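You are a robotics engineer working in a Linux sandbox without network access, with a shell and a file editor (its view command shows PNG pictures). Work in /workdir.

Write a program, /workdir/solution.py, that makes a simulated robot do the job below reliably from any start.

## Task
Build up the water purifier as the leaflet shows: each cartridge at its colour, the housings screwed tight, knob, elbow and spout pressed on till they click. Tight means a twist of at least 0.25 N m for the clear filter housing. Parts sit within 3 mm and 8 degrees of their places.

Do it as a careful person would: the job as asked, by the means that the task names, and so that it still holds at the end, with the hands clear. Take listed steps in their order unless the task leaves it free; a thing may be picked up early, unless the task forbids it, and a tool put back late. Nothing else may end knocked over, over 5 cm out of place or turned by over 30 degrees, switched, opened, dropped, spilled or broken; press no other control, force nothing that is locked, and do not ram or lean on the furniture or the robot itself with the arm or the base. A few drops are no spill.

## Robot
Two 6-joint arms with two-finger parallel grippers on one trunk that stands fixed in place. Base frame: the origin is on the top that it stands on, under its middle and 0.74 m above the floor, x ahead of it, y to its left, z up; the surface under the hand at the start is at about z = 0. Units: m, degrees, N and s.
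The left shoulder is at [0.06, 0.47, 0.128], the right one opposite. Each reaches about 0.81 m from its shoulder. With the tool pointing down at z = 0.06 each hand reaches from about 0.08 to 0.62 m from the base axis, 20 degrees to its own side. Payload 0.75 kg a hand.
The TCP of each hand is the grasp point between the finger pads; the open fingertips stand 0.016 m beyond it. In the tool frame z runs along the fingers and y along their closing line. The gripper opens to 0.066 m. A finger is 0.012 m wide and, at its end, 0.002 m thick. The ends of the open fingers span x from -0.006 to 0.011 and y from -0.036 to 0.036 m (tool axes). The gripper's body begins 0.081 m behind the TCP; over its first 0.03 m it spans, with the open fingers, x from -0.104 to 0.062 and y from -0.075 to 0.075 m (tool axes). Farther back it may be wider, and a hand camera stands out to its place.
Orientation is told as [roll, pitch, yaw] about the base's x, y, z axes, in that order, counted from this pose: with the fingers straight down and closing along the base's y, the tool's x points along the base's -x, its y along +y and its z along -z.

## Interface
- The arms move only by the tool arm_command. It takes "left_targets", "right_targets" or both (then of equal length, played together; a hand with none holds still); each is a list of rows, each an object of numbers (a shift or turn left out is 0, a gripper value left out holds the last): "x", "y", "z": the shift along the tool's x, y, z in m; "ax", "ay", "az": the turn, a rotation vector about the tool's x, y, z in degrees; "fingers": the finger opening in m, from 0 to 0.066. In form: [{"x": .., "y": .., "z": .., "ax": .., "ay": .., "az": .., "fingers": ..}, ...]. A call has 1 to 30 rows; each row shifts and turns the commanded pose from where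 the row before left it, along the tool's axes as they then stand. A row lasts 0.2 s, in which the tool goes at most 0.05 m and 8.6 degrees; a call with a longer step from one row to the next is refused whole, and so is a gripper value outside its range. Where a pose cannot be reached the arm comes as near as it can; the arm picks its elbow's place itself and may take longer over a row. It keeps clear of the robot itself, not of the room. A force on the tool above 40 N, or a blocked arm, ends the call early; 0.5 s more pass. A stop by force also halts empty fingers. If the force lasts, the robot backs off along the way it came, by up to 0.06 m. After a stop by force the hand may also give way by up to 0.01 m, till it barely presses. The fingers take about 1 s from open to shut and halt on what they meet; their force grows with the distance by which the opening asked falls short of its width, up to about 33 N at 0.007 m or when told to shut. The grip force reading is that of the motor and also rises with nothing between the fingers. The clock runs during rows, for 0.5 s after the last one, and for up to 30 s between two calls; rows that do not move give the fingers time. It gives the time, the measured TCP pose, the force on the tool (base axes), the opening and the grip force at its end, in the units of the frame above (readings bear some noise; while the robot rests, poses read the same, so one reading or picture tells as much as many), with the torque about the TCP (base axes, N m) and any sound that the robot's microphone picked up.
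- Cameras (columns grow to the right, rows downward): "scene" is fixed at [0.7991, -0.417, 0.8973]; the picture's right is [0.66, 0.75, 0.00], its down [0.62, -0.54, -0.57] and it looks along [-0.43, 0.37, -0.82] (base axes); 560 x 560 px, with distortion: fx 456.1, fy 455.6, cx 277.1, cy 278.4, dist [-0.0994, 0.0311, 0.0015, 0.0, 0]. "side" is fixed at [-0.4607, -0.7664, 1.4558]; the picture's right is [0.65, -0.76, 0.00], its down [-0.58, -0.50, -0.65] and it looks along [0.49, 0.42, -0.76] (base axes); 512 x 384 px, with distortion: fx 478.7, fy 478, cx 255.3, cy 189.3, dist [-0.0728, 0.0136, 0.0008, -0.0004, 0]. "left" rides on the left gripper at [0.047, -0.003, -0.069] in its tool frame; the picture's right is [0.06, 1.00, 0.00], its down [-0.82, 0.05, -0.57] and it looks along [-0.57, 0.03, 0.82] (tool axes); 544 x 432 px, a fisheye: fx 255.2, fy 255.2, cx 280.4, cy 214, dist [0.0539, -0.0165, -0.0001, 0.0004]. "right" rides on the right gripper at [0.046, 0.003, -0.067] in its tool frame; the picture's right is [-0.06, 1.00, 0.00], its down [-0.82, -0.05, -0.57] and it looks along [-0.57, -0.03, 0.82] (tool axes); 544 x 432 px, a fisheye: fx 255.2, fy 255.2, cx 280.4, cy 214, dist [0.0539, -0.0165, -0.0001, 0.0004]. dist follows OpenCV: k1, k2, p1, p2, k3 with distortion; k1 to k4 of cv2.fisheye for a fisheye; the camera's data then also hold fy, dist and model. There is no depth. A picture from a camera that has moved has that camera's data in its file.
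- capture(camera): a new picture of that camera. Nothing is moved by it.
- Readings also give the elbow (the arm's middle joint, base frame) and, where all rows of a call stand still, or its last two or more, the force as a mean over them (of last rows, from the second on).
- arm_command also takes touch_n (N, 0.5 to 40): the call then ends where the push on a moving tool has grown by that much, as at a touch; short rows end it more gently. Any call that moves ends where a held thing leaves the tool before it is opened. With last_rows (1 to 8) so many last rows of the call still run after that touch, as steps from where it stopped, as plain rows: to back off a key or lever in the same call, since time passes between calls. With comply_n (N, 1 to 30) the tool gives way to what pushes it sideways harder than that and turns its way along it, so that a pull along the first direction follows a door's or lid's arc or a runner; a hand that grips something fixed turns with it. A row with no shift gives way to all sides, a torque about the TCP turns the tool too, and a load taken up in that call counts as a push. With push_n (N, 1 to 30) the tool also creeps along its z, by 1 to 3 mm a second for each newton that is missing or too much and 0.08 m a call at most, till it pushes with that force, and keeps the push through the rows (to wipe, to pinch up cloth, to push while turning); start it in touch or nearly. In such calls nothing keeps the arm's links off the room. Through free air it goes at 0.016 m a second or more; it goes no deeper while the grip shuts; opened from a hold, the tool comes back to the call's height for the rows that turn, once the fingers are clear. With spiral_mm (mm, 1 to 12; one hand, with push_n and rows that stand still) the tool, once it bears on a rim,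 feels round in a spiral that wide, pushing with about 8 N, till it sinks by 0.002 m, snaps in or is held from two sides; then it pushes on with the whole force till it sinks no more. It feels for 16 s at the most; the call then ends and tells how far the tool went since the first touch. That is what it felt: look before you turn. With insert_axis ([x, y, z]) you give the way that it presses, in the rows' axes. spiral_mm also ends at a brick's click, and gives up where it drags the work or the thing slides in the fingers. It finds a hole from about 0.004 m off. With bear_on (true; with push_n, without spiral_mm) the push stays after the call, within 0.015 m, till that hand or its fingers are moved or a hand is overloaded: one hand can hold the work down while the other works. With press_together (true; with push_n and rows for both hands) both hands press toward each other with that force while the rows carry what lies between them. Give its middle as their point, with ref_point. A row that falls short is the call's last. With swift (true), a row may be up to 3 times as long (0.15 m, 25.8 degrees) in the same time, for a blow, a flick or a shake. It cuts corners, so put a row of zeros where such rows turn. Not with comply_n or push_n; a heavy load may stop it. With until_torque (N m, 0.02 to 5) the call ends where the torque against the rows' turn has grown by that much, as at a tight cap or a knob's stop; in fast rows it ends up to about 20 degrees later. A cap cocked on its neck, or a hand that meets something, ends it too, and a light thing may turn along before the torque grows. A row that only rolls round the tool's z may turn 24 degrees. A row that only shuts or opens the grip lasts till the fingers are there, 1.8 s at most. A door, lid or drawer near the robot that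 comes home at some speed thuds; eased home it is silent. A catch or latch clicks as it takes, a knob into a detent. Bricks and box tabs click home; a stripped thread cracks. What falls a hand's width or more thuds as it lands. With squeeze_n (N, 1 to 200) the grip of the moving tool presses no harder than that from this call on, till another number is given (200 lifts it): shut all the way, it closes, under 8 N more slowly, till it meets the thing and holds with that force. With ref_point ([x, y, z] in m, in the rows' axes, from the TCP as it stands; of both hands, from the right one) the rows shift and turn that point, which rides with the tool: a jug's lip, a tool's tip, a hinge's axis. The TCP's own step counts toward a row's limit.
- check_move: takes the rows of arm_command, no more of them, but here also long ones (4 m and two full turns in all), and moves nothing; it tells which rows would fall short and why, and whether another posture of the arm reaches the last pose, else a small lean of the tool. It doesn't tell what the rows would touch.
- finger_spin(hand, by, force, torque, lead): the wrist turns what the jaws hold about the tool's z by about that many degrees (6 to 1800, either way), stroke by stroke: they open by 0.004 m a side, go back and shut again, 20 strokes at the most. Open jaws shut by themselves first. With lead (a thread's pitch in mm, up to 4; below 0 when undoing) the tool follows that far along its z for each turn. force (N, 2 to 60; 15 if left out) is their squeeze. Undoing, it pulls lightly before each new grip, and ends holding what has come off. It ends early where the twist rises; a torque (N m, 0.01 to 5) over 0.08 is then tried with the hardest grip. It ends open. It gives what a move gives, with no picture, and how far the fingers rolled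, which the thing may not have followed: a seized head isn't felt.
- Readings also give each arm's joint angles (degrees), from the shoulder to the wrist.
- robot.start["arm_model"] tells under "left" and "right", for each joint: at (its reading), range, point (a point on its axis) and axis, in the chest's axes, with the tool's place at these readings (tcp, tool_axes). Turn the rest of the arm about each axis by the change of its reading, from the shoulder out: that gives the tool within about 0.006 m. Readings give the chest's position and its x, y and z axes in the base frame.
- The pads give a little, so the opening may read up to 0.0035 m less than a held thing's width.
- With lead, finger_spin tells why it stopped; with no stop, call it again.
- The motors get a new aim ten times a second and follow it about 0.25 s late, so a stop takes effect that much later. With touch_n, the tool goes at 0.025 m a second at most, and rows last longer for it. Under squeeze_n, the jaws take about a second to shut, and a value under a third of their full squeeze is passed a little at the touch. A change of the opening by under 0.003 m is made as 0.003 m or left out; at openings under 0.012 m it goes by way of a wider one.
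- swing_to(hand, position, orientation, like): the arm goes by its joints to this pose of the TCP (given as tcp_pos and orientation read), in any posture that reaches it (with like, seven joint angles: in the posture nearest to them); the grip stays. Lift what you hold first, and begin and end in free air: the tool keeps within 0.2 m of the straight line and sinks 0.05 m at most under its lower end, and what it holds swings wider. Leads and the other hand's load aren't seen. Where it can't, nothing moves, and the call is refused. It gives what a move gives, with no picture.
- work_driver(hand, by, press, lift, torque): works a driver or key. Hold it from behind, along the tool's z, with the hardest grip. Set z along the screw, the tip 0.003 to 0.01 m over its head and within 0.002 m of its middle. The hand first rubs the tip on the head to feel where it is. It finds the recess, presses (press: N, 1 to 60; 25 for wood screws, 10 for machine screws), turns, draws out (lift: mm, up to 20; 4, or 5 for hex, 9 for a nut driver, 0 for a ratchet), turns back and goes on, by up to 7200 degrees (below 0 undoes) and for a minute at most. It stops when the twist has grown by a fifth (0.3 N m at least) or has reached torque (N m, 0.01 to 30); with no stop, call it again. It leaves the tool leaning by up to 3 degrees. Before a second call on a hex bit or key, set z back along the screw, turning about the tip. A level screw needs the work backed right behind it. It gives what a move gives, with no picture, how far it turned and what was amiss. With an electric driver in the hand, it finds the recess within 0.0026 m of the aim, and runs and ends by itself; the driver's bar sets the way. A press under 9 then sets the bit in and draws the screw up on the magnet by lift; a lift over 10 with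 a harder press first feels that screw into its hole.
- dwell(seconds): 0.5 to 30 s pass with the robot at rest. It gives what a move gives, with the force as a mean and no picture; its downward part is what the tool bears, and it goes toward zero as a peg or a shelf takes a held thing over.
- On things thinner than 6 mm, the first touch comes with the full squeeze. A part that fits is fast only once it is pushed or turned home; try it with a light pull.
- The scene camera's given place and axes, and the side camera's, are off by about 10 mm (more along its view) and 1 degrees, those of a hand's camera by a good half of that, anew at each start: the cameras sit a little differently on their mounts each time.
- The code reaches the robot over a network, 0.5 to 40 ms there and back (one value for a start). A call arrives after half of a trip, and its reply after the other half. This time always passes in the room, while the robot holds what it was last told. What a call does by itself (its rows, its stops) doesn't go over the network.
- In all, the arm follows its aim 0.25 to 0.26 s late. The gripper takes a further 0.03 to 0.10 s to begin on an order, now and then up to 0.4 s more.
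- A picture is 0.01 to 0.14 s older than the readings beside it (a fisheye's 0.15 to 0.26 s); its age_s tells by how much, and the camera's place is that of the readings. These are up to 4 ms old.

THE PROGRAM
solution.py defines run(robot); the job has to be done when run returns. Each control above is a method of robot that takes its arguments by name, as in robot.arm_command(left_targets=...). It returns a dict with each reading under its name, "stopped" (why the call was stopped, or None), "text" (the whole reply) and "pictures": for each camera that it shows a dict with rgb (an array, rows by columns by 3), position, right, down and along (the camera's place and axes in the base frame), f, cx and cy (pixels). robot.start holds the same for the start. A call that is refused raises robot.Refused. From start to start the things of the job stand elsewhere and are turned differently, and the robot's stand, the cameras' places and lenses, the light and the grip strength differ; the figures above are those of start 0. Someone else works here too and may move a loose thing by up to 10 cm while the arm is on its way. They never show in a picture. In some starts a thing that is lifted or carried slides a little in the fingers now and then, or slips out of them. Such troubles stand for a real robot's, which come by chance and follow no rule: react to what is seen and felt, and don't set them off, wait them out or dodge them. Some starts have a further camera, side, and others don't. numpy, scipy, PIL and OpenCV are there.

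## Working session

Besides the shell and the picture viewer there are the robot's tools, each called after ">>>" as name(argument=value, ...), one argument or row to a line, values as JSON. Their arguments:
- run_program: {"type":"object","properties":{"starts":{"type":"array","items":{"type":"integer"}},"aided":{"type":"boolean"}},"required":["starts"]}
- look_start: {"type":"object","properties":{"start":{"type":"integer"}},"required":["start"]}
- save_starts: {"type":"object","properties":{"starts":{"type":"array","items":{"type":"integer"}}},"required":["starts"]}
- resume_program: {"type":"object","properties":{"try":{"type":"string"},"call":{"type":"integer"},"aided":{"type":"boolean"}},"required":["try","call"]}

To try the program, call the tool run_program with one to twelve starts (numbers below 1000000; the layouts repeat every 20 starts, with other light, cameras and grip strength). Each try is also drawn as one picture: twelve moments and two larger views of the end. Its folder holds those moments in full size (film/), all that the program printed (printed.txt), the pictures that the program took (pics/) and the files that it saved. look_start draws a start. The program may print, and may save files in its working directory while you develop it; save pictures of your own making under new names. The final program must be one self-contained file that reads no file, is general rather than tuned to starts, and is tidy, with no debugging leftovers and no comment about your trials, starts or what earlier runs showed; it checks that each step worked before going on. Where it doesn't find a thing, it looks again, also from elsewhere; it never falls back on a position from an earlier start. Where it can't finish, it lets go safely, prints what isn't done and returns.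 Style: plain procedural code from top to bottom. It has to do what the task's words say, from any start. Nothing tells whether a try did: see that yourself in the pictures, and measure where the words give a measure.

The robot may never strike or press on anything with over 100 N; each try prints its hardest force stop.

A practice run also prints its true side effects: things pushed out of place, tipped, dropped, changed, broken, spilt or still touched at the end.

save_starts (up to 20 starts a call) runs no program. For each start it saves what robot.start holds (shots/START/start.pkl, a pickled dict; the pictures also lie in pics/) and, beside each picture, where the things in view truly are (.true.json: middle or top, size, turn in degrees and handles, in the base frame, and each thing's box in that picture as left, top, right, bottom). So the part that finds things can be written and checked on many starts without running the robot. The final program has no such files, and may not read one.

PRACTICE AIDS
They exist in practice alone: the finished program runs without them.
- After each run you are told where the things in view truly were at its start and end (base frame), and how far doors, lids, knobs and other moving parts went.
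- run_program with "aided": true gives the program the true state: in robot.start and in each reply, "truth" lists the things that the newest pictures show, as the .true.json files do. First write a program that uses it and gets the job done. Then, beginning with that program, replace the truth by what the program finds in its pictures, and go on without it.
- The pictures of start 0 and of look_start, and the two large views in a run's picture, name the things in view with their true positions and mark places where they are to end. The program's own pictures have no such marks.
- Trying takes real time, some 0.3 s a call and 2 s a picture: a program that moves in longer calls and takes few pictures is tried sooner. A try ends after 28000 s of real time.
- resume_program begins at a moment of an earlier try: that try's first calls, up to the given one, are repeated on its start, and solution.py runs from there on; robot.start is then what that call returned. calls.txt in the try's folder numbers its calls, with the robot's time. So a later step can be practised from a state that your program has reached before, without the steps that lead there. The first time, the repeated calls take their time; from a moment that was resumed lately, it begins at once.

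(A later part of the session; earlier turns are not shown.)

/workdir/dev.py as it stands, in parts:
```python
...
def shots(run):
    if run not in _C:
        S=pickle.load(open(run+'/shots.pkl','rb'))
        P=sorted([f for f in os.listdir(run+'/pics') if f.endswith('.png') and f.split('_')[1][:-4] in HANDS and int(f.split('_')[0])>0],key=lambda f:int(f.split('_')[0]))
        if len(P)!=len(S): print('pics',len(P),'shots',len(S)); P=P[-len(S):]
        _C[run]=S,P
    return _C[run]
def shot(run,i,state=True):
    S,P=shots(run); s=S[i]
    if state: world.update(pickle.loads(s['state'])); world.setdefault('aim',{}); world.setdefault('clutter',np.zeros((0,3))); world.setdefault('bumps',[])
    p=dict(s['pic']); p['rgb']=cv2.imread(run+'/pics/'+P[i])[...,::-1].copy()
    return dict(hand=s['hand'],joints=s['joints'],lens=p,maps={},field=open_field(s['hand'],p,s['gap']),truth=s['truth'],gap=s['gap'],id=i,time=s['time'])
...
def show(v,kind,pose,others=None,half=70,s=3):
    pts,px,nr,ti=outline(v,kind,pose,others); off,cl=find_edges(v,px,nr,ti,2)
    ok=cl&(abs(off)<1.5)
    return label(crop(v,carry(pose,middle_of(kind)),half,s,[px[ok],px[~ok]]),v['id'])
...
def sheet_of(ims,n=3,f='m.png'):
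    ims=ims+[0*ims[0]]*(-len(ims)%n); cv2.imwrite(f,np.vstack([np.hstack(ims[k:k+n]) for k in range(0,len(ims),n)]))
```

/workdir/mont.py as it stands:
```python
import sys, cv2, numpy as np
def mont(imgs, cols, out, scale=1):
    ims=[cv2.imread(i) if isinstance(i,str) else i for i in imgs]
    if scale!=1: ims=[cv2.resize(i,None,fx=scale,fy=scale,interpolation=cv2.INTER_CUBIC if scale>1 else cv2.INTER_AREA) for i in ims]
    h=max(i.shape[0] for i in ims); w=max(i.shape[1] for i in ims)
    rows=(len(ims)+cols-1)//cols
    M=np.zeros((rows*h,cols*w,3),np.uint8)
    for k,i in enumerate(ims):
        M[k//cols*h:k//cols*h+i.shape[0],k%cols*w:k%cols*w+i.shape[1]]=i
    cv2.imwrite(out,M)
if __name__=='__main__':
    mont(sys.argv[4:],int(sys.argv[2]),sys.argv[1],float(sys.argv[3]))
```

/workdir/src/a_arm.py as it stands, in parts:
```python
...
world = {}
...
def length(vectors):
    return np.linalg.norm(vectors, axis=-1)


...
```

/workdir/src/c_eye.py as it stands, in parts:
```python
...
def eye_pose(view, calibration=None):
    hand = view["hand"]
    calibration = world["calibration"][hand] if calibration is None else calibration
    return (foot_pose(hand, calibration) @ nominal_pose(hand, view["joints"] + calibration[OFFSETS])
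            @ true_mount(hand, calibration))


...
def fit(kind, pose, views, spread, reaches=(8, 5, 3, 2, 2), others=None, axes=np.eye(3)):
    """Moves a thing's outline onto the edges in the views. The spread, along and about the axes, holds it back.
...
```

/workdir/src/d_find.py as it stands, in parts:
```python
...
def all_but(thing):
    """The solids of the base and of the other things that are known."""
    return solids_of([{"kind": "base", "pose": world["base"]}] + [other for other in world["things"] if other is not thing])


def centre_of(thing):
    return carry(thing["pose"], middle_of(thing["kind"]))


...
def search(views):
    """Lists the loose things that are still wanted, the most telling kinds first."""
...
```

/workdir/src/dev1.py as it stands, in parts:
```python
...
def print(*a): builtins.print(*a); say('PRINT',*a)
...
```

```bash
cd /workdir && sed -n 300,560p src/h_job.py; cat src/dev1.py
```

```text
        grip(0.012, hand)
        grip(OUTLET_GAP, hand)
        rise(hand, 0.035)
        elbow["pose"] = world["base"] @ seat
        if not (examine(elbow) and sits_in("elbow", elbow["pose"], world["base"] @ seat, OFFERS["elbow"][0])):
            raise Trouble("it has left its port")
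        if abs(turn_in(seat, elbow)) < 3 + 0.7 * number:
            return
        lead = np.clip(lead - 0.7 * turn_in(seat, elbow), -10, 10)
    raise Trouble("it does not turn to the front")


def push_home(thing, seat):
    """Pushes on a part's top with the fingertips, as upright as may be."""
    kind, tips = thing["kind"], np.array([0.004, 0, FINGERTIP])
    top = carry(world["base"] @ seat, [0, 0, 2 * middle_of(kind)[2]])
    hand, options = nearest_hand(top), []
    for tilt in (0, 10, 20, 30):
        poses = [frame(top - axes @ tips, axes) for roll in range(-150, 151, 15) for axes in [leaning(hand, top, tilt, roll)]]
        cost, number = easiest(hand, poses, PUSHING_GAP, 0.03, obstacles(thing))
        options.append((cost + tilt / 20, poses[number]))
    cost, goal = min(options, key=lambda option: option[0])
    if not np.isfinite(cost):
        raise Trouble("no hand reaches it from above")
    give_way_to(hand)
    grip(PUSHING_GAP, hand)
    travel(hand, shifted(goal, 0.02 * UP))
    glide({hand: shifted(goal, 0.01 * UP)})
    settle(hand, shifted(goal, 0.01 * UP), tips, 0.001, 3)
    glide({hand: goal}, 0.004)
    press(hand, goal, tips, PUSHES, lambda force, height: height < (0.0015 if kind == "stopper" and force > 20 else -0.007))
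    relax(hand)
    rise(hand, 0.035)
    return hand


def push_spout(spout, seat):
    """The loose spout leans toward its neck, and does not click so. The hand comes down astride the neck till the palm
    lies on it, grips the tube, rights it and pushes."""
    hand, foot = nearest_hand(centre_of(spout)), invert(ASTRIDE)[:3, 3]
    give_way_to(hand)
    grip(ASTRIDE_GAP, hand)
    travel(hand, shifted(world["base"] @ seat @ ASTRIDE, 0.105 * UP))
    place = refit_base(look(hand), solids_of([spout]))["pose"] @ seat
    goal = place @ ASTRIDE
    glide({hand: shifted(goal, 0.01 * UP)}, 0.012)
    settle(hand, shifted(goal, 0.01 * UP))
    glide({hand: goal}, 0.004)
    bear_down(hand, goal, foot, PUSHES[0])
    grip(0, hand)
    if abs(finger_gap(hand) - 0.008) > 0.003:
        raise Trouble("the fingers have missed its tube")
    goal = place @ tipped(0.5 - LOOSE_LEAN) @ invert(place) @ tool(hand)
    glide({hand: goal}, 0.003)
    settle(hand, goal)
    press(hand, goal, foot, PUSHES)
    relax(hand)
    grip(ASTRIDE_GAP, hand)
    rise(hand, 0.105)
    return hand


def twist(hand, rate):
    """One stroke of the wrist that follows the thread. Tells whether the housing is tight."""
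    for _ in range(STROKE // (25 * rate)):
        if command({hand: [{"az": rate, "z": 1.2 * PITCH * rate / 360}] * 25}, until_torque=0.3)["stopped"]:
            return any(command({hand: [{"az": 1.0}]})[hand + "_wrist_torque"][2] > TIGHT for _ in range(14))
    return False


def thread_holds(hand):
    """Pulls lightly at the gripped housing. If it comes along, it is set onto its thread anew."""
    pose = tool(hand)
    bear_down(hand, pose, np.zeros(3), -9)
    if tool(hand)[2, 3] - pose[2, 3] < 0.003:
        return True
    glide({hand: shifted(pose, 0.016 * UP)}, 0.004)
    settle(hand, shifted(pose, 0.016 * UP))
    glide({hand: shifted(pose, 0.004 * UP)}, 0.004)
    bear_down(hand, pose, np.zeros(3), PUSHES[0])
    return False


def screw_tight(housing, seat):
    """Turns a housing down from above, stroke by stroke, slowly toward the end, till the wrist feels it tight."""
    hand = nearest_hand(centre_of(housing))
    housing.setdefault("turned", RUN_DOWN)
    give_way_to(hand)
    grip(WIDE_OPEN, hand)
    for stroke in range(9):
        point = carry(world["base"] @ seat, [0, 0, 0.096 + max(0, THREAD - PITCH * housing["turned"] / 360)])
        if stroke == 0:
            travel(hand, frame(point + 0.042 * UP, leaning(hand, point, 0, STROKE / 2)))
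            axis = (refit_base(look(hand), solids_of([housing]))["pose"] @ seat)[:2, 3]
        start = frame([*axis, point[2]], leaning(hand, point, 0, STROKE / 2))
        if stroke == 0:
            settle(hand, shifted(start, 0.04 * UP), tolerance=0.0015, tries=2)
            glide({hand: start}, 0.008)
        else:
            swing(hand, joints_for(hand, start))
        settle(hand, start, tolerance=0.001, tries=3)
        grip(0, hand)
        if abs(finger_gap(hand) - 0.055) > 0.004:
            raise Trouble("the fingers have missed the housing")
        first = joints(hand)[5]
        tight = twist(hand, 6 if housing["turned"] < RUN_DOWN else 2)
        housing["turned"] += wrap(joints(hand)[5] - first - STROKE / 2) + STROKE / 2
        swing(hand, joints(hand))
        world["threaded"] = world["threaded"] or thread_holds(hand)
        housing["turned"] *= world["threaded"]
        relax(hand)
        grip(WIDE_OPEN, hand)
        if tight and world["threaded"]:
            rise(hand, 0.05)
            return hand
    raise Trouble("the housing does not get tight")


def sits_in(kind, pose, seat, higher):
    """Whether a part sits in its seat. One that may rest higher, not yet home, may lean more, and the elbow be turned."""
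    off, middle = invert(seat) @ pose, (0.015 if higher and kind == "spout" else middle_of(kind)[2]) * UP
    shift = carry(off, middle) - middle
    lean, turn = angle_between(off[:3, 2], UP), 0 if kind in ROUND else abs(bearing(off[:, 0]))
    if higher:
        return length(shift - np.clip(shift[2], 0, higher) * UP) < 0.0045 and lean < 11 and turn < (36 if kind == "elbow" else 6)
    return length(shift) < 0.003 and np.hypot(lean, turn) < 7.5


def confirm(hand, thing, seat, higher=0.0):
    """Looks whether a part sits in its seat: first from where the hand is, in doubt from two more sides."""
    kind, view, expected = thing["kind"], look(hand), flat_pose(0, 0, turn_in(seat, thing), higher)
    thing["pose"] = world["base"] @ seat @ expected
    place = refit_base(view, solids_of([thing]))["pose"] @ seat
    found = fit_turned(kind, place @ expected, [view], [0.002, 0.002, 0.003, 3, 3, 5], (8, 5, 3, 2), all_but(thing))
    if found["share"] > LEAST_SHARE.get(kind, 0.6) and sits_in(kind, found["pose"], place, higher):
        return True
    return examine(thing) and sits_in(kind, thing["pose"], world["base"] @ seat, higher)


def is_fast():
    """A part that has clicked home or caught its thread is not to be lifted again: the base would come along."""
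    return clicked() or world["threaded"]


def try_to_fit(kind, seat):
    """One try, which goes on from how things lie. Gives the part, and whether it shows right in the end."""
    known, height = [thing for thing in world["things"] if thing["kind"] == kind], OFFERS[kind][0]
    thing = min(known, key=lambda thing: length(centre_of(thing) - (world["base"] @ seat)[:3, 3])) if is_fast() else locate(kind)
    hand = nearest_hand(centre_of(thing))
    if not is_fast() and not sits_in(kind, thing["pose"], world["base"] @ seat, height):
        hand, thing = (set_ring if kind == "ring" else set_part)(thing, seat)
        if kind in SNAPS and not clicked() and not confirm(hand, thing, seat, height):
            raise Trouble("it does not stand in its place")
    if kind == "elbow" and not clicked():
        square_up(thing, seat)
    if kind in ("stopper", *SNAPS) and not clicked():
        hand = (push_spout if kind == "spout" else push_home)(thing, seat)
    if kind == "housing":
        hand = screw_tight(thing, seat)
    if kind in SNAPS and not clicked():
        raise Trouble("it did not click")
    return thing, confirm(hand, thing, seat)


def build_on(name, kind, seat):
    """Fits one part. Tells whether it sits right; one that is fast is left as it sits."""
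    world.update(begun=kind, searches=0, heard=[], bumps=[], threaded=False)
    for _ in range(ATTEMPTS):
        try:
            thing, right = try_to_fit(kind, seat)
            if not right and not is_fast():
                raise Trouble("it does not sit right")
            forget(thing)
            world["wanted"][kind] -= 1
            world["fitted"] += [(*carry(seat, ends), radius, tint if (kind, tint) in LANDMARKS else None)
                                for *ends, radius, tint in (FLAT_RING if kind == "ring" else SHAPES[kind])]
            return right
        except Trouble as trouble:
            print(f"{name}: {trouble}")
            for hand in HANDS:
                if np.abs(joints(hand) - parking(hand)).max() > 3:
                    let_go(hand)
            with contextlib.suppress(Trouble):
                seek_base()
    raise Trouble("it could not be fitted")


# ---------------------------------------------------------------- the job

ATTEMPTS = 7


def steps(colours):
    """The leaflet's steps: name, kind of part and its seat on the base."""
    def on_bosses(name, kinds, height):
        return [(f"{name} {number + 1}", kind, frame([*boss, height])) for number, (kind, boss) in enumerate(zip(kinds, BOSSES))]

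    return (on_bosses("sealing ring", ["ring"] * 3, 0.0322) + on_bosses("cartridge", colours, 0.0445)
            + on_bosses("stopper", ["stopper"] * 3, 0.1213) + on_bosses("housing", ["housing"] * 3, 0.034)
            + [("knob", "knob", frame([*STEM, 0.034])), ("elbow", "elbow", frame([*INLET, PLUG_SEAT])),
               ("spout", "spout", frame([*OUTLET, PLUG_SEAT]))])


def begin(robot):
    world.clear()
    world.update(robot=robot, reply=robot.start, calibration={hand: np.zeros(len(CALIBRATION_SPREAD)) for hand in HANDS},
                 heard=[], held={}, things=[], fitted=[], decoys=[], begun=None,
                 clutter=np.zeros((0, 3)), bumps=[],
                 base=flat_pose(0.35, 0, 0), leaflet=(0.5, 0),
                 wanted={**dict.fromkeys(POSTURES, 1), "ring": 3, "stopper": 3, "housing": 3})
    world["mount"] = {hand: mount_of(hand, robot.start["pictures"][hand]) for hand in HANDS}
    world["aim"] = {hand: joints(hand) for hand in HANDS}
    for hand in sorted(HANDS, key=lambda hand: -abs(tool(hand)[1, 3])):
        swing(hand, aloft(hand, joints(hand), CRUISE + 0.03))
        swing(hand, parking(hand))


def prepare():
    """Finds the base, calibrates the arms on it, brings it within reach and finds the parts. Gives the labels' colours."""
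    for _ in range(3):
        world.update(sightings=[], stands=[])
        try:
            world["base"], views = find_base_anywhere()
            world["leaflet"] = find_leaflet(views)
            calibrate_on_base(10)
            world["leaflet"] = find_leaflet(views)
            search(views)
            bring_base()
            views = calibrate_on_base(4) + survey(0)
            search(views[8:])
            colours = read_labels(views)
            if colours:
                return colours
        except Trouble as trouble:
            print("getting ready:", trouble)
    raise Trouble("the base could not be set up")


def run(robot):
    to_do, amiss = steps(CARTRIDGES), []
    try:
        begin(robot)
        to_do = steps(prepare())
        while to_do:
            if not build_on(*to_do[0]):
                amiss.append(to_do[0][0] + " (fast, but it does not show straight)")
            to_do.pop(0)
    except Trouble as trouble:
        print("Stopped:", trouble)
    for hand in HANDS:
        with contextlib.suppress(Trouble):
            park(hand)
    amiss += [name for name, _, _ in to_do]
    print("Not done: " + ", ".join(amiss) if amiss else "The purifier is built up.")

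# ======== development only ========
import pickle, time, traceback, builtins, base64, zlib
np.set_printoptions(suppress=True,linewidth=220,precision=1)
OUT=open('out.txt','w'); DEV={'truth':None,'n':0}; SHOTS=[]
def now(): return world['reply'].get('time_s',0)
def say(*a): builtins.print(f'{now():6.1f}',*a,file=OUT,flush=True)
def print(*a): builtins.print(*a); say('PRINT',*a)
NAME={'base':'base','black':'black filter','holder':'#'}
def truth(kind,near=None):
    T=[t for t in DEV['truth'] or [] if NAME.get(kind,kind) in t['name']]
    if T and near is not None: return min(T,key=lambda t:length(np.array(t['centre'])-near))
    return T[0] if T else None
def tbase():
    b=truth('base')
    if b: DEV['base']=flat_pose(*b['centre'][:2],b['yaw'])
    return DEV.get('base')
def tilt(p): return np.degrees(np.arccos(np.clip(p[2,2],-1,1)))
def cmp(kind,pose):
    c=carry(pose,middle_of(kind)); s=f'{kind} {c*1e3} y{bearing(pose[:,0]):.0f} t{tilt(pose):.0f}'
    B=tbase()
    if B is not None:
        g=world['base'][:3,3]-B[:3,3]; t=truth(kind,c-g)
        if t: s+=f" | err {(c-g-t['centre'])*1e3} y{t['yaw']} t{t['tilt']}"
    return s
def onb(kind,pose):
    c=carry(pose,middle_of(kind)); s=f'onbase {carry(invert(world["base"]),c)*1e3} t{tilt(pose):.1f}'; B=tbase()
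    if B is not None:
        t=truth(kind,c)
        if t: s+=f" | true {carry(invert(B),t['centre'])*1e3} y{wrap(t['yaw']-bearing(B[:,0])):.0f} t{t['tilt']} z{t['foot_top_z']}"
    return s
def force(h): r=world['reply']; return f"F{r[h+'_contact_force']} T{r[h+'_wrist_torque']} g{r[h+'_finger_gap']}"
def after(name,fn):
    old=globals()[name]
    def new(*a,**k):
        r=old(*a,**k)
        try: fn(r,*a,**k)
        except Exception: say('LOGERR',name,traceback.format_exc()[-300:])
        return r
    globals()[name]=new
def before(name,fn):
    old=globals()[name]
    def new(*a,**k):
        fn(*a,**k); return old(*a,**k)
    globals()[name]=new
def _call(r,name,**k):
    DEV['n']+=1
    if r.get('truth'): DEV['truth']=r['truth']
    if r['stopped'] or r.get('heard'): say('  !',name,(r['stopped'] or '')[:110],r.get('heard') or '')
    if 'spiral_mm' in k: say('  spiral',r['text'][-260:].replace('\n',' '))
    if 'short' in r['text'] or 'reach' in r['text']: say('  text',[l for l in r['text'].split('\n') if 'short' in l or 'reach' in l][0][:200])
after('call',_call)
def _look(v,h):
    v['id']=len(SHOTS); SHOTS.append(dict(hand=h,joints=v['joints'],gap=finger_gap(h),time=now(),pic={k:x for k,x in v['lens'].items() if k!='rgb'},truth=DEV['truth'],
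       state=pickle.dumps({k:world.get(k) for k in('calibration','mount','white','base','things','fitted','held','leaflet','wanted','decoys','begun')})))
after('look',_look)
FITS=[]
def _fit(r,kind,*a,**k): FITS.append((kind,round(r['share'],2),r['support']))
after('fit',_fit)
def bcmp():
    B=tbase(); b=world['base']
    return f"base {b[:2,3]*1e3} {bearing(b[:,0]):.1f}"+(f" | true {B[:2,3]*1e3} {bearing(B[:,0]):.0f}" if B is not None else '')
after('calibrate',lambda s,n:say('calibrated',len(world['sightings']),f"norm {length(np.concatenate([world['calibration'][h]/CALIBRATION_SPREAD for h in HANDS])):.1f}",bcmp()))
after('search',lambda r,v:say('search',f'#{v[0]["id"]}',*[f"{t['kind'][:4]}{t['odds']}:{t['merit']:.2f}@{centre_of(t)[:2]*1e3//1}" for t in world['things']]))
after('choose_places',lambda r:say('places',r[0]*1e3,r[1][:2,3]*1e3,round(bearing(r[1][:,0]))))
after('plan_drag',lambda r,p:say('drag plan',len(r[1]),len(p)-1))
after('drag',lambda r,*a:say('dragged',bcmp()))
after('seek_base',lambda r:say('seek',bcmp()))
after('read_labels',lambda r,v:say('labels',r))
after('examine',lambda r,t:say(' examine',f'#{len(SHOTS)-2}',r,cmp(t['kind'],t['pose']),f"share {t.get('share',0):.2f}",t.get('racked') or '',FITS[-5:] if not r else ''))
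after('plan',lambda l,t,g:say(' plan',l['hand'],f"cost {l['cost']:.1f} final {l['final']} tilts",*[round(180-tilt(l[k]@l['grasp']['pose'])) for k in('before','after') if l[k] is not None],'point',l['grasp']['point']*1e3))
after('pick',lambda r,t,l:say(' picked',f'#{len(SHOTS)-1}',FITS[-1],cmp(t['kind'],load_of(l['hand'])['pose']),'g',finger_gap(l['hand'])))
def _rl0(h,v,b): DEV['ih']=world['held'][h]['in_hand'].copy()
def _rl(r,h,v,bb):
    l=load_of(h); a,b=DEV['ih'],world['held'][h]['in_hand']; m=middle_of(l['kind'])
    say('  load',f'#{v["id"]}',[f[1:] for f in FITS[-7 if bb else -3:] if f[0]==l['kind']][-1 if l['kind']=='ring' else 0:],'d',(carry(b,m)-carry(a,m))*1e3,spin_of(b[:3,:3]@a[:3,:3].T))
before('refit_load',_rl0); after('refit_load',_rl)
def _rb0(v,o=None): DEV['b0']=world['base'].copy()
before('refit_base',_rb0)
after('refit_base',lambda r,v,o=None:say('  base',f'#{v["id"]}',FITS[-1][1:],FITS[-1][1] and round(FITS[-1][2]/FITS[-1][1]),'d',(r['pose'][:3,3]-DEV['b0'][:3,3])*1e3,f"{wrap(bearing(r['pose'][:,0])-bearing(DEV['b0'][:,0])):.1f}"))
def lcmp(h): l=load_of(h); return onb(l['kind'],l['pose'])
after('line_up',lambda g,l,a=0:say(' lined up',lcmp(l['hand'])))
after('feel_down',lambda r,h,g,w:say('  felt',f'{r*1e3:.1f} wanted {w*1e3:.1f}',(carry(tool(h),foot_of(h))-carry(g,foot_of(h)))[:2]*1e3,force(h)) if r>=w else None)
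after('note_clutter',lambda r,s,t:say('  holders',[(centre_of(t)*1e3).round().tolist() for t in world['things'] if t['kind']=='holder']) if t['kind'] in SNAPS else None)
after('lower',lambda g,l:say(' lowered',lcmp(l['hand']),force(l['hand'])))
after('bear_down',lambda r,h,g,p,f:say('  bear',f,(carry(tool(h),p)-carry(g,p))*1e3,force(h),(truth(world['begun'],carry(g,p)) or {}).get('foot_top_z')))
after('release',lambda t,h:say(' released',onb(t['kind'],t['pose'])))
def _cmd(r,rows,**k):
    for h,R in rows.items():
        if set(R[0])<={'az','z'} and R[0] and (len(R)==1 or r['stopped']): say('  twist',f'{joints(h)[5]:.1f} z{tool(h)[2,3]*1e3:.1f}',force(h),(truth('housing',tool(h)[:3,3]) or {}).get('foot_top_z'))
after('command',_cmd)
after('screw_tight',lambda h,t,s:say(' screwed',onb('housing',world['base']@s),bcmp()))
after('thread_holds',lambda r,h:say('  thread',r,f'z{tool(h)[2,3]*1e3:.1f}',force(h),(truth('housing',tool(h)[:3,3]) or {}).get('foot_top_z')))
after('twist',lambda r,h,k:say('  stroke',r,k,f'{joints(h)[5]:.1f} z{tool(h)[2,3]*1e3:.1f}',force(h),(truth('housing',tool(h)[:3,3]) or {}).get('foot_top_z')))
after('push_spout',lambda h,t,s:say(' pushed',onb(t['kind'],world['base']@s)))
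after('push_home',lambda h,t,s:say(' pushed',onb(t['kind'],world['base']@s)))
ATTEMPTS=5
after('turn_in',lambda r,s,t:say('  turn',round(r,1),onb(t['kind'],t['pose'])) if t['kind'] not in ROUND else None)
after('sits_in',lambda r,k,p,s,h:say('  sits',r,(carry(invert(s)@p,middle_of(k))-middle_of(k))*1e3,spin_of((invert(s)@p)[:3,:3]) if k not in ROUND else round(tilt(p))) if length(p[:3,3]-s[:3,3])<0.03 else None)
after('confirm',lambda r,h,t,s,*a:say(' CONFIRMED' if not a else ' placed',r,FITS[-1],onb(t['kind'],t['pose'])))
def snapshot(tag):
    w={k:v for k,v in world.items() if k not in('robot','reply','sheet')}
    if 'sheet' in world:
        s=world['sheet']; w['sheet']=dict(cells=s['cells'].astype(np.float32),views=[],rays={0:[],1:[]},layers={k:tuple(np.round(x,1) for x in layer(s,k[0],k[1]*CELL)) for k in(('plain',1),('wood',0))}); drop_maps(s['views'])
    open(f'w_{now():.1f}.pkz','wb').write(zlib.compress(pickle.dumps((w,DEV.get('colours'),DEV.get('step',0)))))
def _build(name,kind,seat):
    say('=====',name,f'cpu {time.process_time():.0f} calls {DEV["n"]} pics {len(SHOTS)}'); snapshot(name); DEV['step']=DEV.get('step',0)+1
    if DEV['step']>LAST_STEP: raise Trouble('dev stop')
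before('build_on',_build)
after('prepare',lambda c:DEV.update(colours=c))
real_run=run
def run(robot):
    global begin,prepare,steps
    DEV['truth']=robot.start.get('truth'); key=min(SAVED,key=lambda k:abs(float(k)-robot.start['time_s'])) if SAVED and robot.start['time_s']>50 else None
    if key in SAVED:
        w,colours,step=pickle.loads(zlib.decompress(base64.b85decode(SAVED[key]))); DEV.update(colours=colours,step=step); all_steps=steps
        begin=lambda robot:world.update({'clutter':np.zeros((0,3)),**w},robot=robot,reply=robot.start); prepare=lambda:colours; steps=lambda c:all_steps(c)[step:]
    try: real_run(robot)
    except Exception: say(traceback.format_exc()); raise
    finally:
        say('END',f'cpu {time.process_time():.0f} calls {DEV["n"]} pics {len(SHOTS)}'); pickle.dump(SHOTS,open('shots.pkl','wb'))
```

```bash
cd /workdir && cat dev.py off.py chk.py; ls runs | tail -20; grep -n -i "examine\|search\|=====\|PRINT" runs/048_start87/out.txt | sed -n 1,80p | cut -c1-260
```

```text
exec(open('off.py').read())
import os
_C={}
def shots(run):
    if run not in _C:
        S=pickle.load(open(run+'/shots.pkl','rb'))
        P=sorted([f for f in os.listdir(run+'/pics') if f.endswith('.png') and f.split('_')[1][:-4] in HANDS and int(f.split('_')[0])>0],key=lambda f:int(f.split('_')[0]))
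        if len(P)!=len(S): print('pics',len(P),'shots',len(S)); P=P[-len(S):]
        _C[run]=S,P
    return _C[run]
def shot(run,i,state=True):
    S,P=shots(run); s=S[i]
    if state: world.update(pickle.loads(s['state'])); world.setdefault('aim',{}); world.setdefault('clutter',np.zeros((0,3))); world.setdefault('bumps',[])
    p=dict(s['pic']); p['rgb']=cv2.imread(run+'/pics/'+P[i])[...,::-1].copy()
    return dict(hand=s['hand'],joints=s['joints'],lens=p,maps={},field=open_field(s['hand'],p,s['gap']),truth=s['truth'],gap=s['gap'],id=i,time=s['time'])
def toolof(v): return pose_at(v['hand'],v['joints']+world['calibration'][v['hand']][OFFSETS])
def label(img,t): cv2.putText(img,str(t),(3,14),0,0.5,(0,255,255),1); return img
NAME={'base':'base','black':'black filter','holder':'#'}
def tru(v,kind,near):
    T=[t for t in v['truth'] or [] if NAME.get(kind,kind) in t['name']]
    return min(T,key=lambda t:length(np.array(t['centre'])-near)) if T else None
def show(v,kind,pose,others=None,half=70,s=3):
    pts,px,nr,ti=outline(v,kind,pose,others); off,cl=find_edges(v,px,nr,ti,2)
    ok=cl&(abs(off)<1.5)
    return label(crop(v,carry(pose,middle_of(kind)),half,s,[px[ok],px[~ok]]),v['id'])
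def guess(v,kind):
    h=v['hand']
    if h in world['held'] and world['held'][h]['kind']==kind: return toolof(v)@world['held'][h]['in_hand'],all_but(None),True
    t=min([t for t in world['things'] if t['kind']==kind],key=lambda t:length(centre_of(t)-toolof(v)[:3,3])); return t['pose'],all_but(t),False
def vs_truth(run,i,kind,spread=[0.003]*3+[3]*3):
    v=shot(run,i); pose,others,held=guess(v,kind); c=carry(pose,middle_of(kind))
    b=tru(v,'base',c); g=(world['base'][:3,3]-b['centre'])*[1,1,0] if b else np.zeros(3); t=tru(v,kind,c-g)
    pose=shifted(pose,t['centre']+g-c)
    r=fit(kind,pose,[v],spread,(10,6,4,3,2),others)
    return v,r,others,(carry(r['pose'],middle_of(kind))-g-t['centre'])*1e3
def overlay(R,i,kinds=('base','load'),s=1):
    v=shot(R,i); im=big(v,s); h=v['hand']; L=None
    if h in world['held']: L={'kind':world['held'][h]['kind'],'pose':toolof(v)@world['held'][h]['in_hand']}
    items=[]
    for k in kinds:
        if k=='base': items.append(('base',world['base'],solids_of([L]) if L else None))
        elif k=='load':
            if L: items.append((L['kind'],L['pose'],all_but(None)))
        else: items+=[(k,t['pose'],all_but(t)) for t in world['things'] if t['kind']==k]
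    for k,P,o in items:
        try: pts,px,nr,ti=outline(v,k,P,o)
        except Exception: continue
        if not len(px): continue
        off,cl=find_edges(v,px,nr,ti,2); ok=cl&(abs(off)<1.5); dots(im,px[ok],s,(0,255,0)); dots(im,px[~ok],s,(0,0,255))
    return label(im,f'{R[-2:]}:{i}')
def sheet_of(ims,n=3,f='m.png'):
    ims=ims+[0*ims[0]]*(-len(ims)%n); cv2.imwrite(f,np.vstack([np.hstack(ims[k:k+n]) for k in range(0,len(ims),n)]))
import pickle,sys,time,glob,numpy as np,cv2
np.set_printoptions(suppress=True,linewidth=200,precision=3)
from mont import mont
exec(''.join(open(f).read() for f in sorted(glob.glob('src/[a-z]_*.py'))))
LAY=pickle.load(open('layouts.pkl','rb'))
def load(run):
    S=pickle.load(open(run+'/shots.pkl','rb')); V=[]
    world.update(calibration={h:np.zeros(17) for h in HANDS},aim={},mount={},sightings=[],heard=[],things=[],fitted=[],held={},white={h:np.ones(3) for h in HANDS},casts={h:[np.ones(3)] for h in HANDS})
    for s in S:
        h=s['hand']; p=dict(s['pic']); p['rgb']=cv2.imdecode(p['rgb'],1); world['reply']=s['reply']
        if h not in world['mount']: world['mount'][h]=mount_of(h,p)
        v=view_of(h,p); v.update(tag=s['tag'],truth=s['truth'],reply=s['reply']); V.append(v)
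    world['white']={h:colour_cast([v for v in V if v['hand']==h and v['tag']=='survey']) for h in HANDS}
    return V
def big(v,s=2,g=1): return cv2.resize(((v['lens']['rgb'][...,::-1]/255.)**g*255).astype(np.uint8),None,fx=s,fy=s,interpolation=cv2.INTER_CUBIC)
def dots(img,uv,s,col=(0,255,0),r=1):
    for u,v in np.asarray(uv).reshape(-1,2):
        if abs(u)<3000 and abs(v)<3000: cv2.circle(img,(int(round((u+.5)*s-.5)),int(round((v+.5)*s-.5))),r,col,-1)
def crop(v,pt,half=60,s=4,marks=(),g=1):
    img=big(v,s,g)
    for k,m in enumerate(marks): dots(img,m,s,[(0,255,0),(0,0,255),(0,255,255)][k%3])
    u,w=project(v['lens'],eye_pose(v),np.array(pt,float))*s
    return cv2.getRectSubPix(img,(2*half*s,2*half*s),(float(int(u)),float(int(w))))
def calibrated(run):
    V=load(run); n=int(run.split('start')[1]); world['calibration'],world['stands'],world['white']=pickle.load(open('cal.pkl','rb'))[n]
    world['base']=world['stands'][0]
    for v in V: v['field']=open_field(v['hand'],v['lens'],v['reply'][v['hand']+'_finger_gap'])
    return V
def plane(v,pose,xr,yr,res,g=1,grid=10):
    xs,ys=np.arange(*xr,res),np.arange(*yr,res); G=np.stack(np.meshgrid(xs,ys),-1); P=carry(pose,np.concatenate([G,0*G[...,:1]],-1)*1e-3)
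    uv=project(v['lens'],eye_pose(v),P).astype(np.float32); im=cv2.remap(((v['lens']['rgb'][...,::-1]/255.)**g*255).astype(np.uint8),uv[...,0],uv[...,1],cv2.INTER_CUBIC)
    if grid:
        for x in range(int(np.ceil(xr[0]/grid))*grid,xr[1],grid):
            for y in range(int(np.ceil(yr[0]/grid))*grid,yr[1],grid):
                cv2.circle(im,(int((x-xr[0])/res),int((y-yr[0])/res)),2 if x==0 or y==0 else 1,(0,0,255) if x==0 or y==0 else (0,255,255) if x%(5*grid)==0 or y%(5*grid)==0 else (0,255,0),-1)
    return im
def cols(a,b): return np.column_stack([a,b,np.cross(a,b)]).astype(float)
def oldload(run):
    V=[]
    for tag,h,d,last in pickle.load(open(run+'/log.pkl','rb')):
        if h not in HANDS: continue
        p=d['pictures'][h]; world['reply']=last
        if h not in world['mount']: world['mount'][h]=mount_of(h,p)
        v=view_of(h,p); v.update(tag=tag,truth=d['truth'],reply=last); V.append(v)
    return V
def cal3():
    world.update(calibration={h:np.zeros(17) for h in HANDS},aim={},mount={},sightings=[],heard=[],things=[],fitted=[],held={},white={h:np.ones(3) for h in HANDS},casts={h:[np.ones(3)] for h in HANDS}); b=LAY[3][0]
    world['stands']=[flat_pose(*b['centre'][:2],b['yaw'])]
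    for v in oldload('runs/005_start3'): sight_base(v)
    calibrate()
def gauge(n):
    b=LAY[n%20][0]; return frame([*(world['stands'][0][:2,3]-b['centre'][:2]),0])
import sys,re,glob
for R in sys.argv[1:]:
    L=open(R+'/out.txt').read().split('\n'); print('##',R,L[-2][:80])
    step=''
    for l in L:
        if '=====' in l: step=l.split('=====')[1].split('cpu')[0].strip()
        if 'PRINT' in l or 'Traceback' in l or 'LOGERR' in l or ('  ! ' in l and 'snap' not in l and 'torque grew' not in l) or 'CONFIRMED False' in l: print('  ',step,'|',l[:170])
039_start75
039_start76
040_start74
041_start77
041_start78
041_start79
041_start80
041_start82
042_start77
043_start77
044_start77
045_start77
046_start79
047_start82
048_start87
048_start89
048_start91
048_start94
048_start97
049_start91
2: 121.2 search #0 hous1:0.34@[ 429. -291.] hous0.7:0.23@[ 399. -373.] hous0.7:0.23@[ 398. -455.] oran1:0.62@[466. 345.] whit1:0.46@[402. 246.] blac1:0.42@[431. 144.] ring1:0.91@[261. 233.] ring1:0.91@[261. 145.] ring1:0.89@[262. 321.] stop1:0.91@[330. 260.] s
15: 286.3 search #50 hous1:0.32@[ 429. -291.] hous0.7:0.26@[ 399. -455.] hous0.7:0.24@[ 399. -374.] oran1:0.59@[467. 346.] whit1:0.45@[403. 247.] blac1:0.42@[431. 145.] ring1:0.92@[261. 147.] ring1:0.90@[263. 323.] ring1:0.89@[262. 235.] stop1:0.90@[330. 261.]
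17: 301.5 ===== sealing ring 1 cpu 43 calls 194 pics 69
18: 311.6  examine #69 True ring [261.7 147.5  14.3] y89 t1 | err [0.3 0.4 1.3] y-90.0 t0 share 0.97 True 
30: 337.8 ===== sealing ring 2 cpu 44 calls 224 pics 75
31: 345.3  examine #75 True ring [263.8 323.5  13.8] y89 t1 | err [1.4 0.4 0.8] y-90.0 t0 share 1.00 True 
43: 371.0 ===== sealing ring 3 cpu 46 calls 253 pics 81
44: 378.5  examine #81 True ring [262.9 235.4  14. ] y90 t0 | err [1.5 0.3 1. ] y-90.0 t0 share 0.98 True 
56: 402.5 ===== cartridge 1 cpu 47 calls 280 pics 87
57: 410.4  examine #87 True white [403.7 247.7  46.2] y-0 t1 | err [ 1.3 -0.4 -0.8] y-157.0 t0 share 0.93  
70: 436.2 ===== cartridge 2 cpu 48 calls 310 pics 93
71: 444.1  examine #93 True black [432.  145.7  46.4] y0 t0 | err [ 0.6 -0.4 -0.6] y-90.0 t0 share 0.80  
84: 479.0 ===== cartridge 3 cpu 49 calls 352 pics 99
85: 486.9  examine #99 True orange [468.1 346.5  46.3] y0 t1 | err [ 2.6 -1.  -0.7] y-36.0 t0 share 0.90  
98: 513.1 ===== stopper 1 cpu 50 calls 382 pics 105
99: 520.7  examine #105 True stopper [331.2 261.7  12.8] y-0 t2 | err [ 2.7  0.1 -0.2] y52.0 t0 share 0.96  
119: 555.9 ===== stopper 2 cpu 51 calls 420 pics 111
120: 562.0  examine #111 True stopper [339.6 193.   12.8] y0 t2 | err [ 2.1 -0.6 -0.2] y167.0 t0 share 0.92  
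140: 601.8 ===== stopper 3 cpu 53 calls 464 pics 117
141: 607.5  examine #117 True stopper [347.2 146.3  13.7] y0 t3 | err [ 1.7 -0.2  0.7] y-90.0 t0 share 0.94  
161: 649.0 ===== housing 1 cpu 55 calls 510 pics 123
162: 657.1  examine #123 True housing [ 429.9 -289.4   60.5] y-0 t0 | err [-0.6 -1.  -0.5] y-90.0 t0 share 0.46  
189: 804.7  examine #130 True housing [166.7  34.5  92.1] y86 t0 | err [ 0.1 -0.1  1.1] y-39.0 t0 share 0.52  
192: 804.7 ===== housing 2 cpu 57 calls 606 pics 132
193: 814.0  examine #132 False housing [ 399.1 -454.8   31.7] y5 t90 | err [-1.4 -2.3 -0.3] y-176.0 t90 share 0.57  [('housing', 0.4, 79), ('housing', 0.35, 68), ('housing', 0.13, 24), ('housing', 0.14, 17), ('housing', 0.15, 17)]
194: 819.6  examine #134 False housing [ 399.7 -373.1   32.1] y152 t90 | err [-1.8 -1.6  0.1] y-26.0 t90 share 0.56  [('housing', 0.41, 62), ('housing', 0.42, 63), ('housing', 0.17, 20), ('housing', 0.23, 15), ('housing', 0.12, 20)]
195: 869.5 search #136 hous0.7:0.10@[ 400. -374.] hous0.7:0.10@[ 299. -460.] elbo1:0.71@[ 321. -403.] spou1:0.29@[ 308. -309.] knob1:0.67@[ 294. -552.]
196: 885.4  examine #154 True housing [ 400.2 -373.    31.1] y-25 t91 | err [-1.4 -1.5 -0.9] y-26.0 t90 share 0.60  
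199: 897.6 PRINT housing 2: stopped in row 5 (right hand): the arm was blocked (hand on something outside); the commanded pose is now the measured one
202: 913.9  examine #158 False housing [ 299.7 -459.6   32.5] y-176 t89 | err [-99.8  -8.1   0.5] y-128.0 t90 share 0.31  [('housing', 0.28, 40), ('housing', 0.11, 9), ('housing', 0.1, 12), ('housing', 0.44, 47), ('housing', 0.09, 13)]
203: 920.4  examine #160 True housing [ 399.  -371.9   31.3] y153 t89 | err [-1.5 -1.5 -0.7] y-50.0 t90 share 0.52  
210: 947.9  examine #164 True housing [ 359.7 -190.    28.1] y37 t90 | err [-0.8 -0.5  0.1] y0.0 t90 share 0.72  
237:1092.5 ===== housing 3 cpu 77 calls 792 pics 171
238:1141.5 search #171 hous0.7:0.11@[ 398. -454.] elbo1:0.72@[ 320. -402.] spou1:0.28@[ 307. -306.] knob1:0.71@[ 294. -552.]
239:1156.8  examine #189 True housing [ 398.1 -453.4   30.8] y7 t90 | err [-0.1 -0.9 -1.2] y-128.0 t90 share 0.46  
268:1317.5 ===== knob cpu 87 calls 922 pics 196
270:1328.5  examine #196 True knob [ 295.1 -551.9    8.1] y-0 t1 | err [-0.6 -0.9 -1.9] y71.0 t0 share 1.00  
293:1371.8 ===== elbow cpu 90 calls 970 pics 203
295:1380.5  examine #203 True elbow [ 320.6 -402.1   21.1] y-91 t1 | err [-2.2 -1.  -0.9] y-90.0 t0 share 0.81  
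312:1428.1  examine #210 True elbow [137.  -51.3  48.9] y-4 t4 | err [ 0.2 -2.2 -0.1] y-3.0 t5 share 0.96  
324:1442.5 ===== spout cpu 94 calls 1031 pics 213
326:1449.9  examine #213 True spout [ 306.5 -306.5   72.1] y-91 t3 | err [-1.3 -0.5 -3.9] y-91.0 t3 share 0.81  
353:1509.7 PRINT The purifier is built up.
```

```bash
cd /workdir && cat > t80.py <<'E'
exec(open('dev.py').read())
R='runs/048_start87'
ims=[]
for i in (123,124,132,133,134,135,189,190):
    v=shot(R,i); t=min([t for t in world['things'] if t['kind']=='housing'],key=lambda t:length(centre_of(t)-(eye_pose(v)[:3,3]+0.2*eye_pose(v)[:3,2])))
    r=fit('housing',t['pose'],[v],[0.004]*3+[8,8,8],(5,3,2,2),all_but(t))
    print(i,r['share'],r['support'],centre_of(t))
    ims.append(cv2.resize(show(v,'housing',r['pose'],all_but(t),110,2),(440,440)))
sheet_of(ims,4)
E
python3 t80.py
```

```text
123 0.6842105263157895 26 [ 0.43  -0.291  0.062]
124 0.5934065934065934 54 [ 0.43  -0.291  0.062]
132 0.45054945054945056 41 [ 0.399 -0.455  0.032]
133 0.7051282051282052 55 [ 0.4   -0.373  0.032]
134 0.5454545454545454 42 [ 0.4   -0.373  0.032]
135 0.38666666666666666 29 [ 0.4   -0.373  0.032]
189 0.45454545454545453 40 [ 0.399 -0.453  0.031]
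190 0.5555555555555556 40 [ 0.399 -0.453  0.031]
```

View /workdir/m.png

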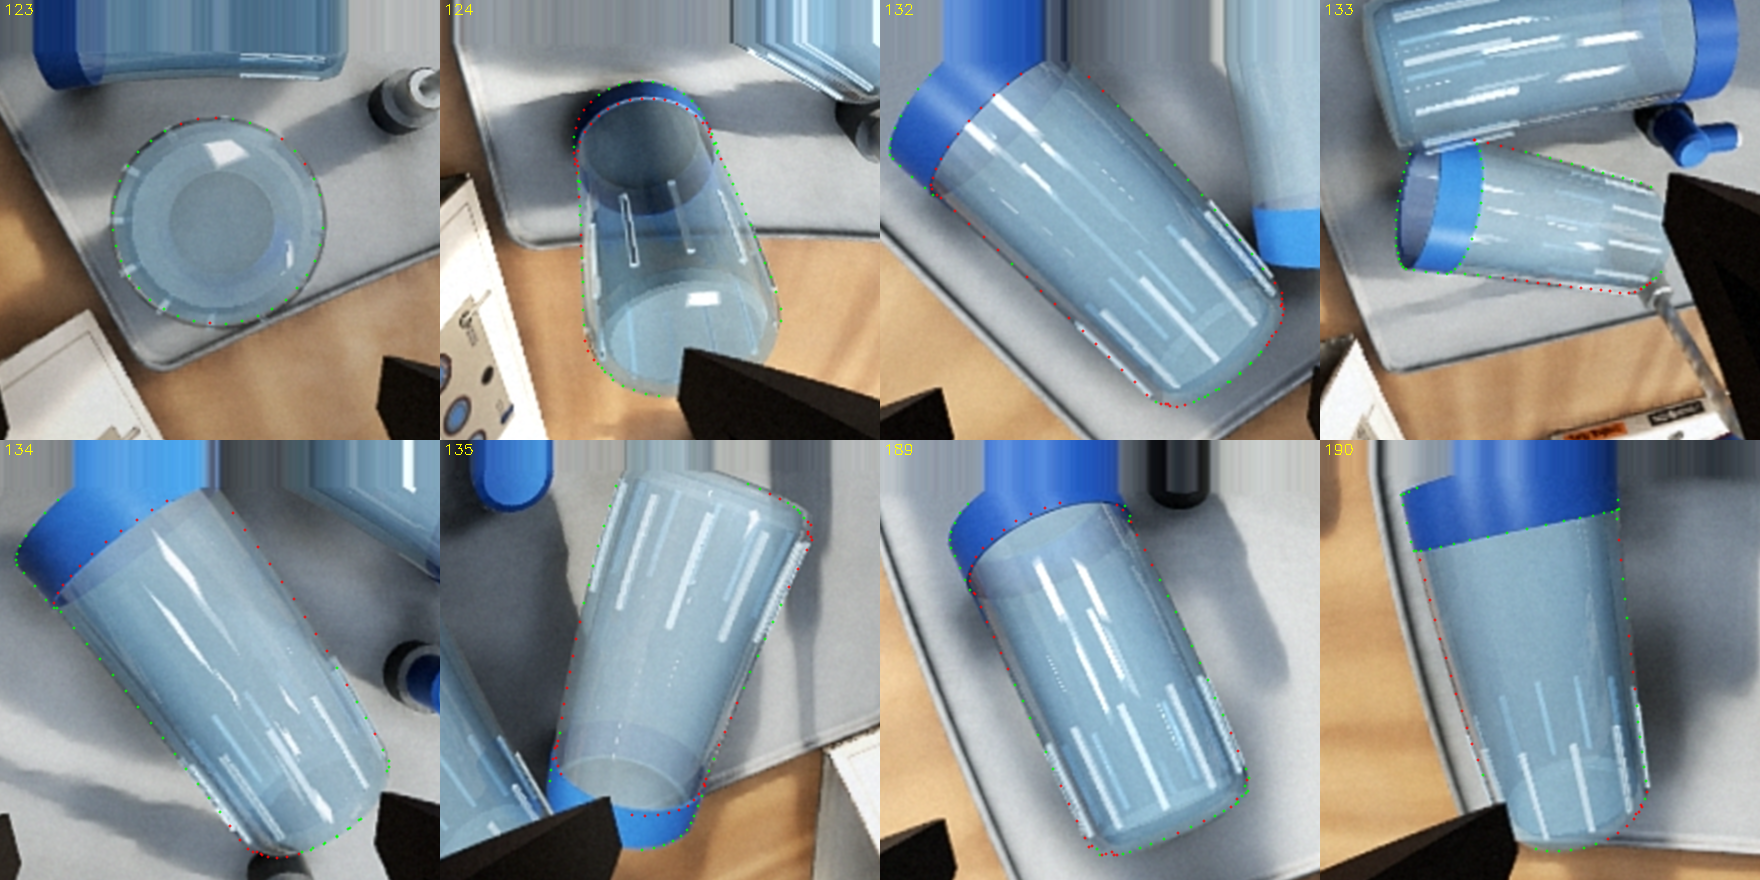

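```bash
cd /workdir && cat > t81.py <<'E'
exec(open('dev.py').read())
import re
# collect examine pairs of housings
cases=[]
for R in sorted(glob.glob('runs/04[1-8]_*')):
    if not os.path.exists(R+'/shots.pkl') or not os.path.isdir(R+'/pics'): continue
    for l in open(R+'/out.txt'):
        m=re.search(r'examine #(\d+) (\w+) housing \[([^\]]*)\]',l)
        if m: cases.append((R,int(m[1]),m[2],np.array(m[3].split(),float)*1e-3,l.strip()[:140]))
print(len(cases))
pickle.dump(cases,open('tmp/hcases.pkl','wb'))
for c in cases: print(c[0][5:],c[4])
E
python3 t81.py
```

```text
40
041_start77 694.8  examine #121 True housing [ 436.9 -272.7   60.5] y-0 t0 | err [ 2.5  0.2 -0.5] y-90.0 t0 share 0.52
041_start77 844.8  examine #128 True housing [ 414.4 -175.    32.2] y-18 t90 | err [ 1.2 -1.   0.2] y171.0 t90 share 0.56
041_start77 881.3  examine #132 True housing [ 439.7 -366.9   33.3] y-39 t90 | err [ 2.  -1.1  1.3] y-27.0 t90 share 0.60
041_start77 1035.6  examine #139 True housing [ 420.8 -168.1   33.3] y168 t91 | err [ 0.9 -0.8  1.3] y79.0 t90 share 0.70
041_start77 1201.0  examine #146 True housing [343.5  26.8  92.6] y131 t1 | err [-0.6  0.8  1.6] y-85.0 t0 share 0.46
041_start78 799.7  examine #146 True housing [ 410.5 -368.8   31.4] y-5 t90 | err [-2.8 -2.9 -0.6] y-3.0 t90 share 0.69
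041_start78 947.9  examine #153 True housing [164.6  35.7  91.8] y101 t0 | err [0.3 1.7 0.8] y-83.0 t0 share 0.65
041_start78 958.3  examine #155 True housing [ 409.2 -278.9   31.2] y148 t90 | err [-3.1 -2.8 -0.8] y7.0 t90 share 0.64
041_start78 1129.6  examine #163 True housing [ 412.  -170.7   31.2] y70 t90 | err [-0.9 -3.1 -0.8] y-6.0 t90 share 0.72
041_start80 758.5  examine #140 True housing [ 516.5 -381.1   61.1] y0 t1 | err [3.2 1.7 0.1] y-70.0 t0 share 0.54
041_start80 911.1  examine #147 True housing [ 483.4 -185.    61.7] y0 t0 | err [-0.4  2.9  0.7] y-90.0 t0 share 0.55
041_start80 1058.2  examine #154 True housing [ 515.9 -264.5   33.4] y105 t89 | err [0.8 2.  1.4] y-59.0 t90 share 0.63
046_start79 802.9  examine #11 True housing [ 409.5 -451.    30.7] y-32 t90 | err [-0.5 -0.6 -1.3] y-161.0 t90 share 0.74
046_start79 833.8  examine #15 True housing [ 244.4 -338.7   31.7] y30 t90 | err [-0.6 -0.2 -0.3] y-148.0 t90 share 0.74
046_start79 989.8  examine #22 True housing [ 425.7 -376.2   60.8] y0 t1 | err [-0.3 -1.7 -0.2] y-90.0 t0 share 0.63
046_start79 1134.1  examine #29 True housing [246.3  27.4  92.9] y85 t0 | err [-1.3 -0.5  1.9] y-55.0 t0 share 0.54
046_start79 1144.4  examine #31 True housing [ 381.8 -293.6   31.7] y140 t90 | err [-0.8 -0.5 -0.3] y-124.0 t89 share 0.71
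046_start79 1183.2  examine #35 True housing [432.8 -11.1  29.8] y91 t89 | err [-0.8 -0.   1.8] y-179.0 t90 share 0.70
048_start87 657.1  examine #123 True housing [ 429.9 -289.4   60.5] y-0 t0 | err [-0.6 -1.  -0.5] y-90.0 t0 share 0.46
048_start87 804.7  examine #130 True housing [166.7  34.5  92.1] y86 t0 | err [ 0.1 -0.1  1.1] y-39.0 t0 share 0.52
048_start87 814.0  examine #132 False housing [ 399.1 -454.8   31.7] y5 t90 | err [-1.4 -2.3 -0.3] y-176.0 t90 share 0.57  [('housing', 0.4, 79), ('hous
048_start87 819.6  examine #134 False housing [ 399.7 -373.1   32.1] y152 t90 | err [-1.8 -1.6  0.1] y-26.0 t90 share 0.56  [('housing', 0.41, 62), ('ho
048_start87 885.4  examine #154 True housing [ 400.2 -373.    31.1] y-25 t91 | err [-1.4 -1.5 -0.9] y-26.0 t90 share 0.60
048_start87 913.9  examine #158 False housing [ 299.7 -459.6   32.5] y-176 t89 | err [-99.8  -8.1   0.5] y-128.0 t90 share 0.31  [('housing', 0.28, 40),
048_start87 920.4  examine #160 True housing [ 399.  -371.9   31.3] y153 t89 | err [-1.5 -1.5 -0.7] y-50.0 t90 share 0.52
048_start87 947.9  examine #164 True housing [ 359.7 -190.    28.1] y37 t90 | err [-0.8 -0.5  0.1] y0.0 t90 share 0.72
048_start87 1156.8  examine #189 True housing [ 398.1 -453.4   30.8] y7 t90 | err [-0.1 -0.9 -1.2] y-128.0 t90 share 0.46
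048_start89 761.4  examine #146 False housing [ 507.3 -393.9   56.6] y-1 t2 | err [-7.2  8.2 -4.4] y85.0 t0 share 0.37  [('housing', 0.36, 48), ('housin
048_start89 769.6  examine #148 True housing [ 482.7 -236.4   60.4] y0 t3 | err [-8.8 -1.3 -0.6] y-90.0 t0 share 0.48
048_start89 848.2  examine #157 False housing [ 493.3 -316.    23.2] y10 t89 | err [-3.1 -4.6 -8.8] y-171.0 t90 share 0.43  [('housing', 0.2, 38), ('hou
048_start89 857.7  examine #159 False housing [ 299.4 -290.4   62.9] y36 t0 | err [-5.  -7.9  1.9] y-84.0 t0 share 0.00  [('housing', 0.25, 52), ('housi
048_start89 925.6  examine #179 True housing [ 511.5 -402.3   56.4] y-1 t1 | err [ -3.9 -12.8  -4.6] y85.0 t0 share 0.55
048_start89 1120.6  examine #190 True housing [ 295.4 -292.8   55.4] y-0 t3 | err [-7.9  2.3 -5.6] y-84.0 t0 share 0.61
048_start89 1384.5  examine #233 False housing [ 493.1 -316.    22.9] y8 t89 | err [-1.5  8.2 -9.1] y-170.0 t90 share 0.46  [('housing', 0.27, 52), ('ho
048_start94 632.9  examine #121 True housing [ 482.2 -140.    60.8] y0 t1 | err [ 0.  -2.3 -0.2] y-90.0 t0 share 0.57
048_start94 778.3  examine #128 True housing [ 457.4 -215.4   33. ] y6 t87 | err [-1.7 -1.6  1. ] y-172.0 t90 share 0.63
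048_start94 937.2  examine #135 True housing [ 480.4 -315.5   61. ] y0 t0 | err [-1.4 -1.5 -0. ] y-90.0 t0 share 0.51
048_start97 628.3  examine #120 True housing [ 436.6 -272.4   61.4] y0 t1 | err [1.6 0.4 0.4] y-90.0 t0 share 0.69
048_start97 774.9  examine #127 True housing [ 439.7 -367.1   32.9] y-92 t90 | err [1.1 0.8 0.9] y-27.0 t90 share 0.67
048_start97 928.6  examine #134 True housing [ 414.7 -174.5   33. ] y-9 t88 | err [1.2 0.6 1. ] y172.0 t90 share 0.58
```

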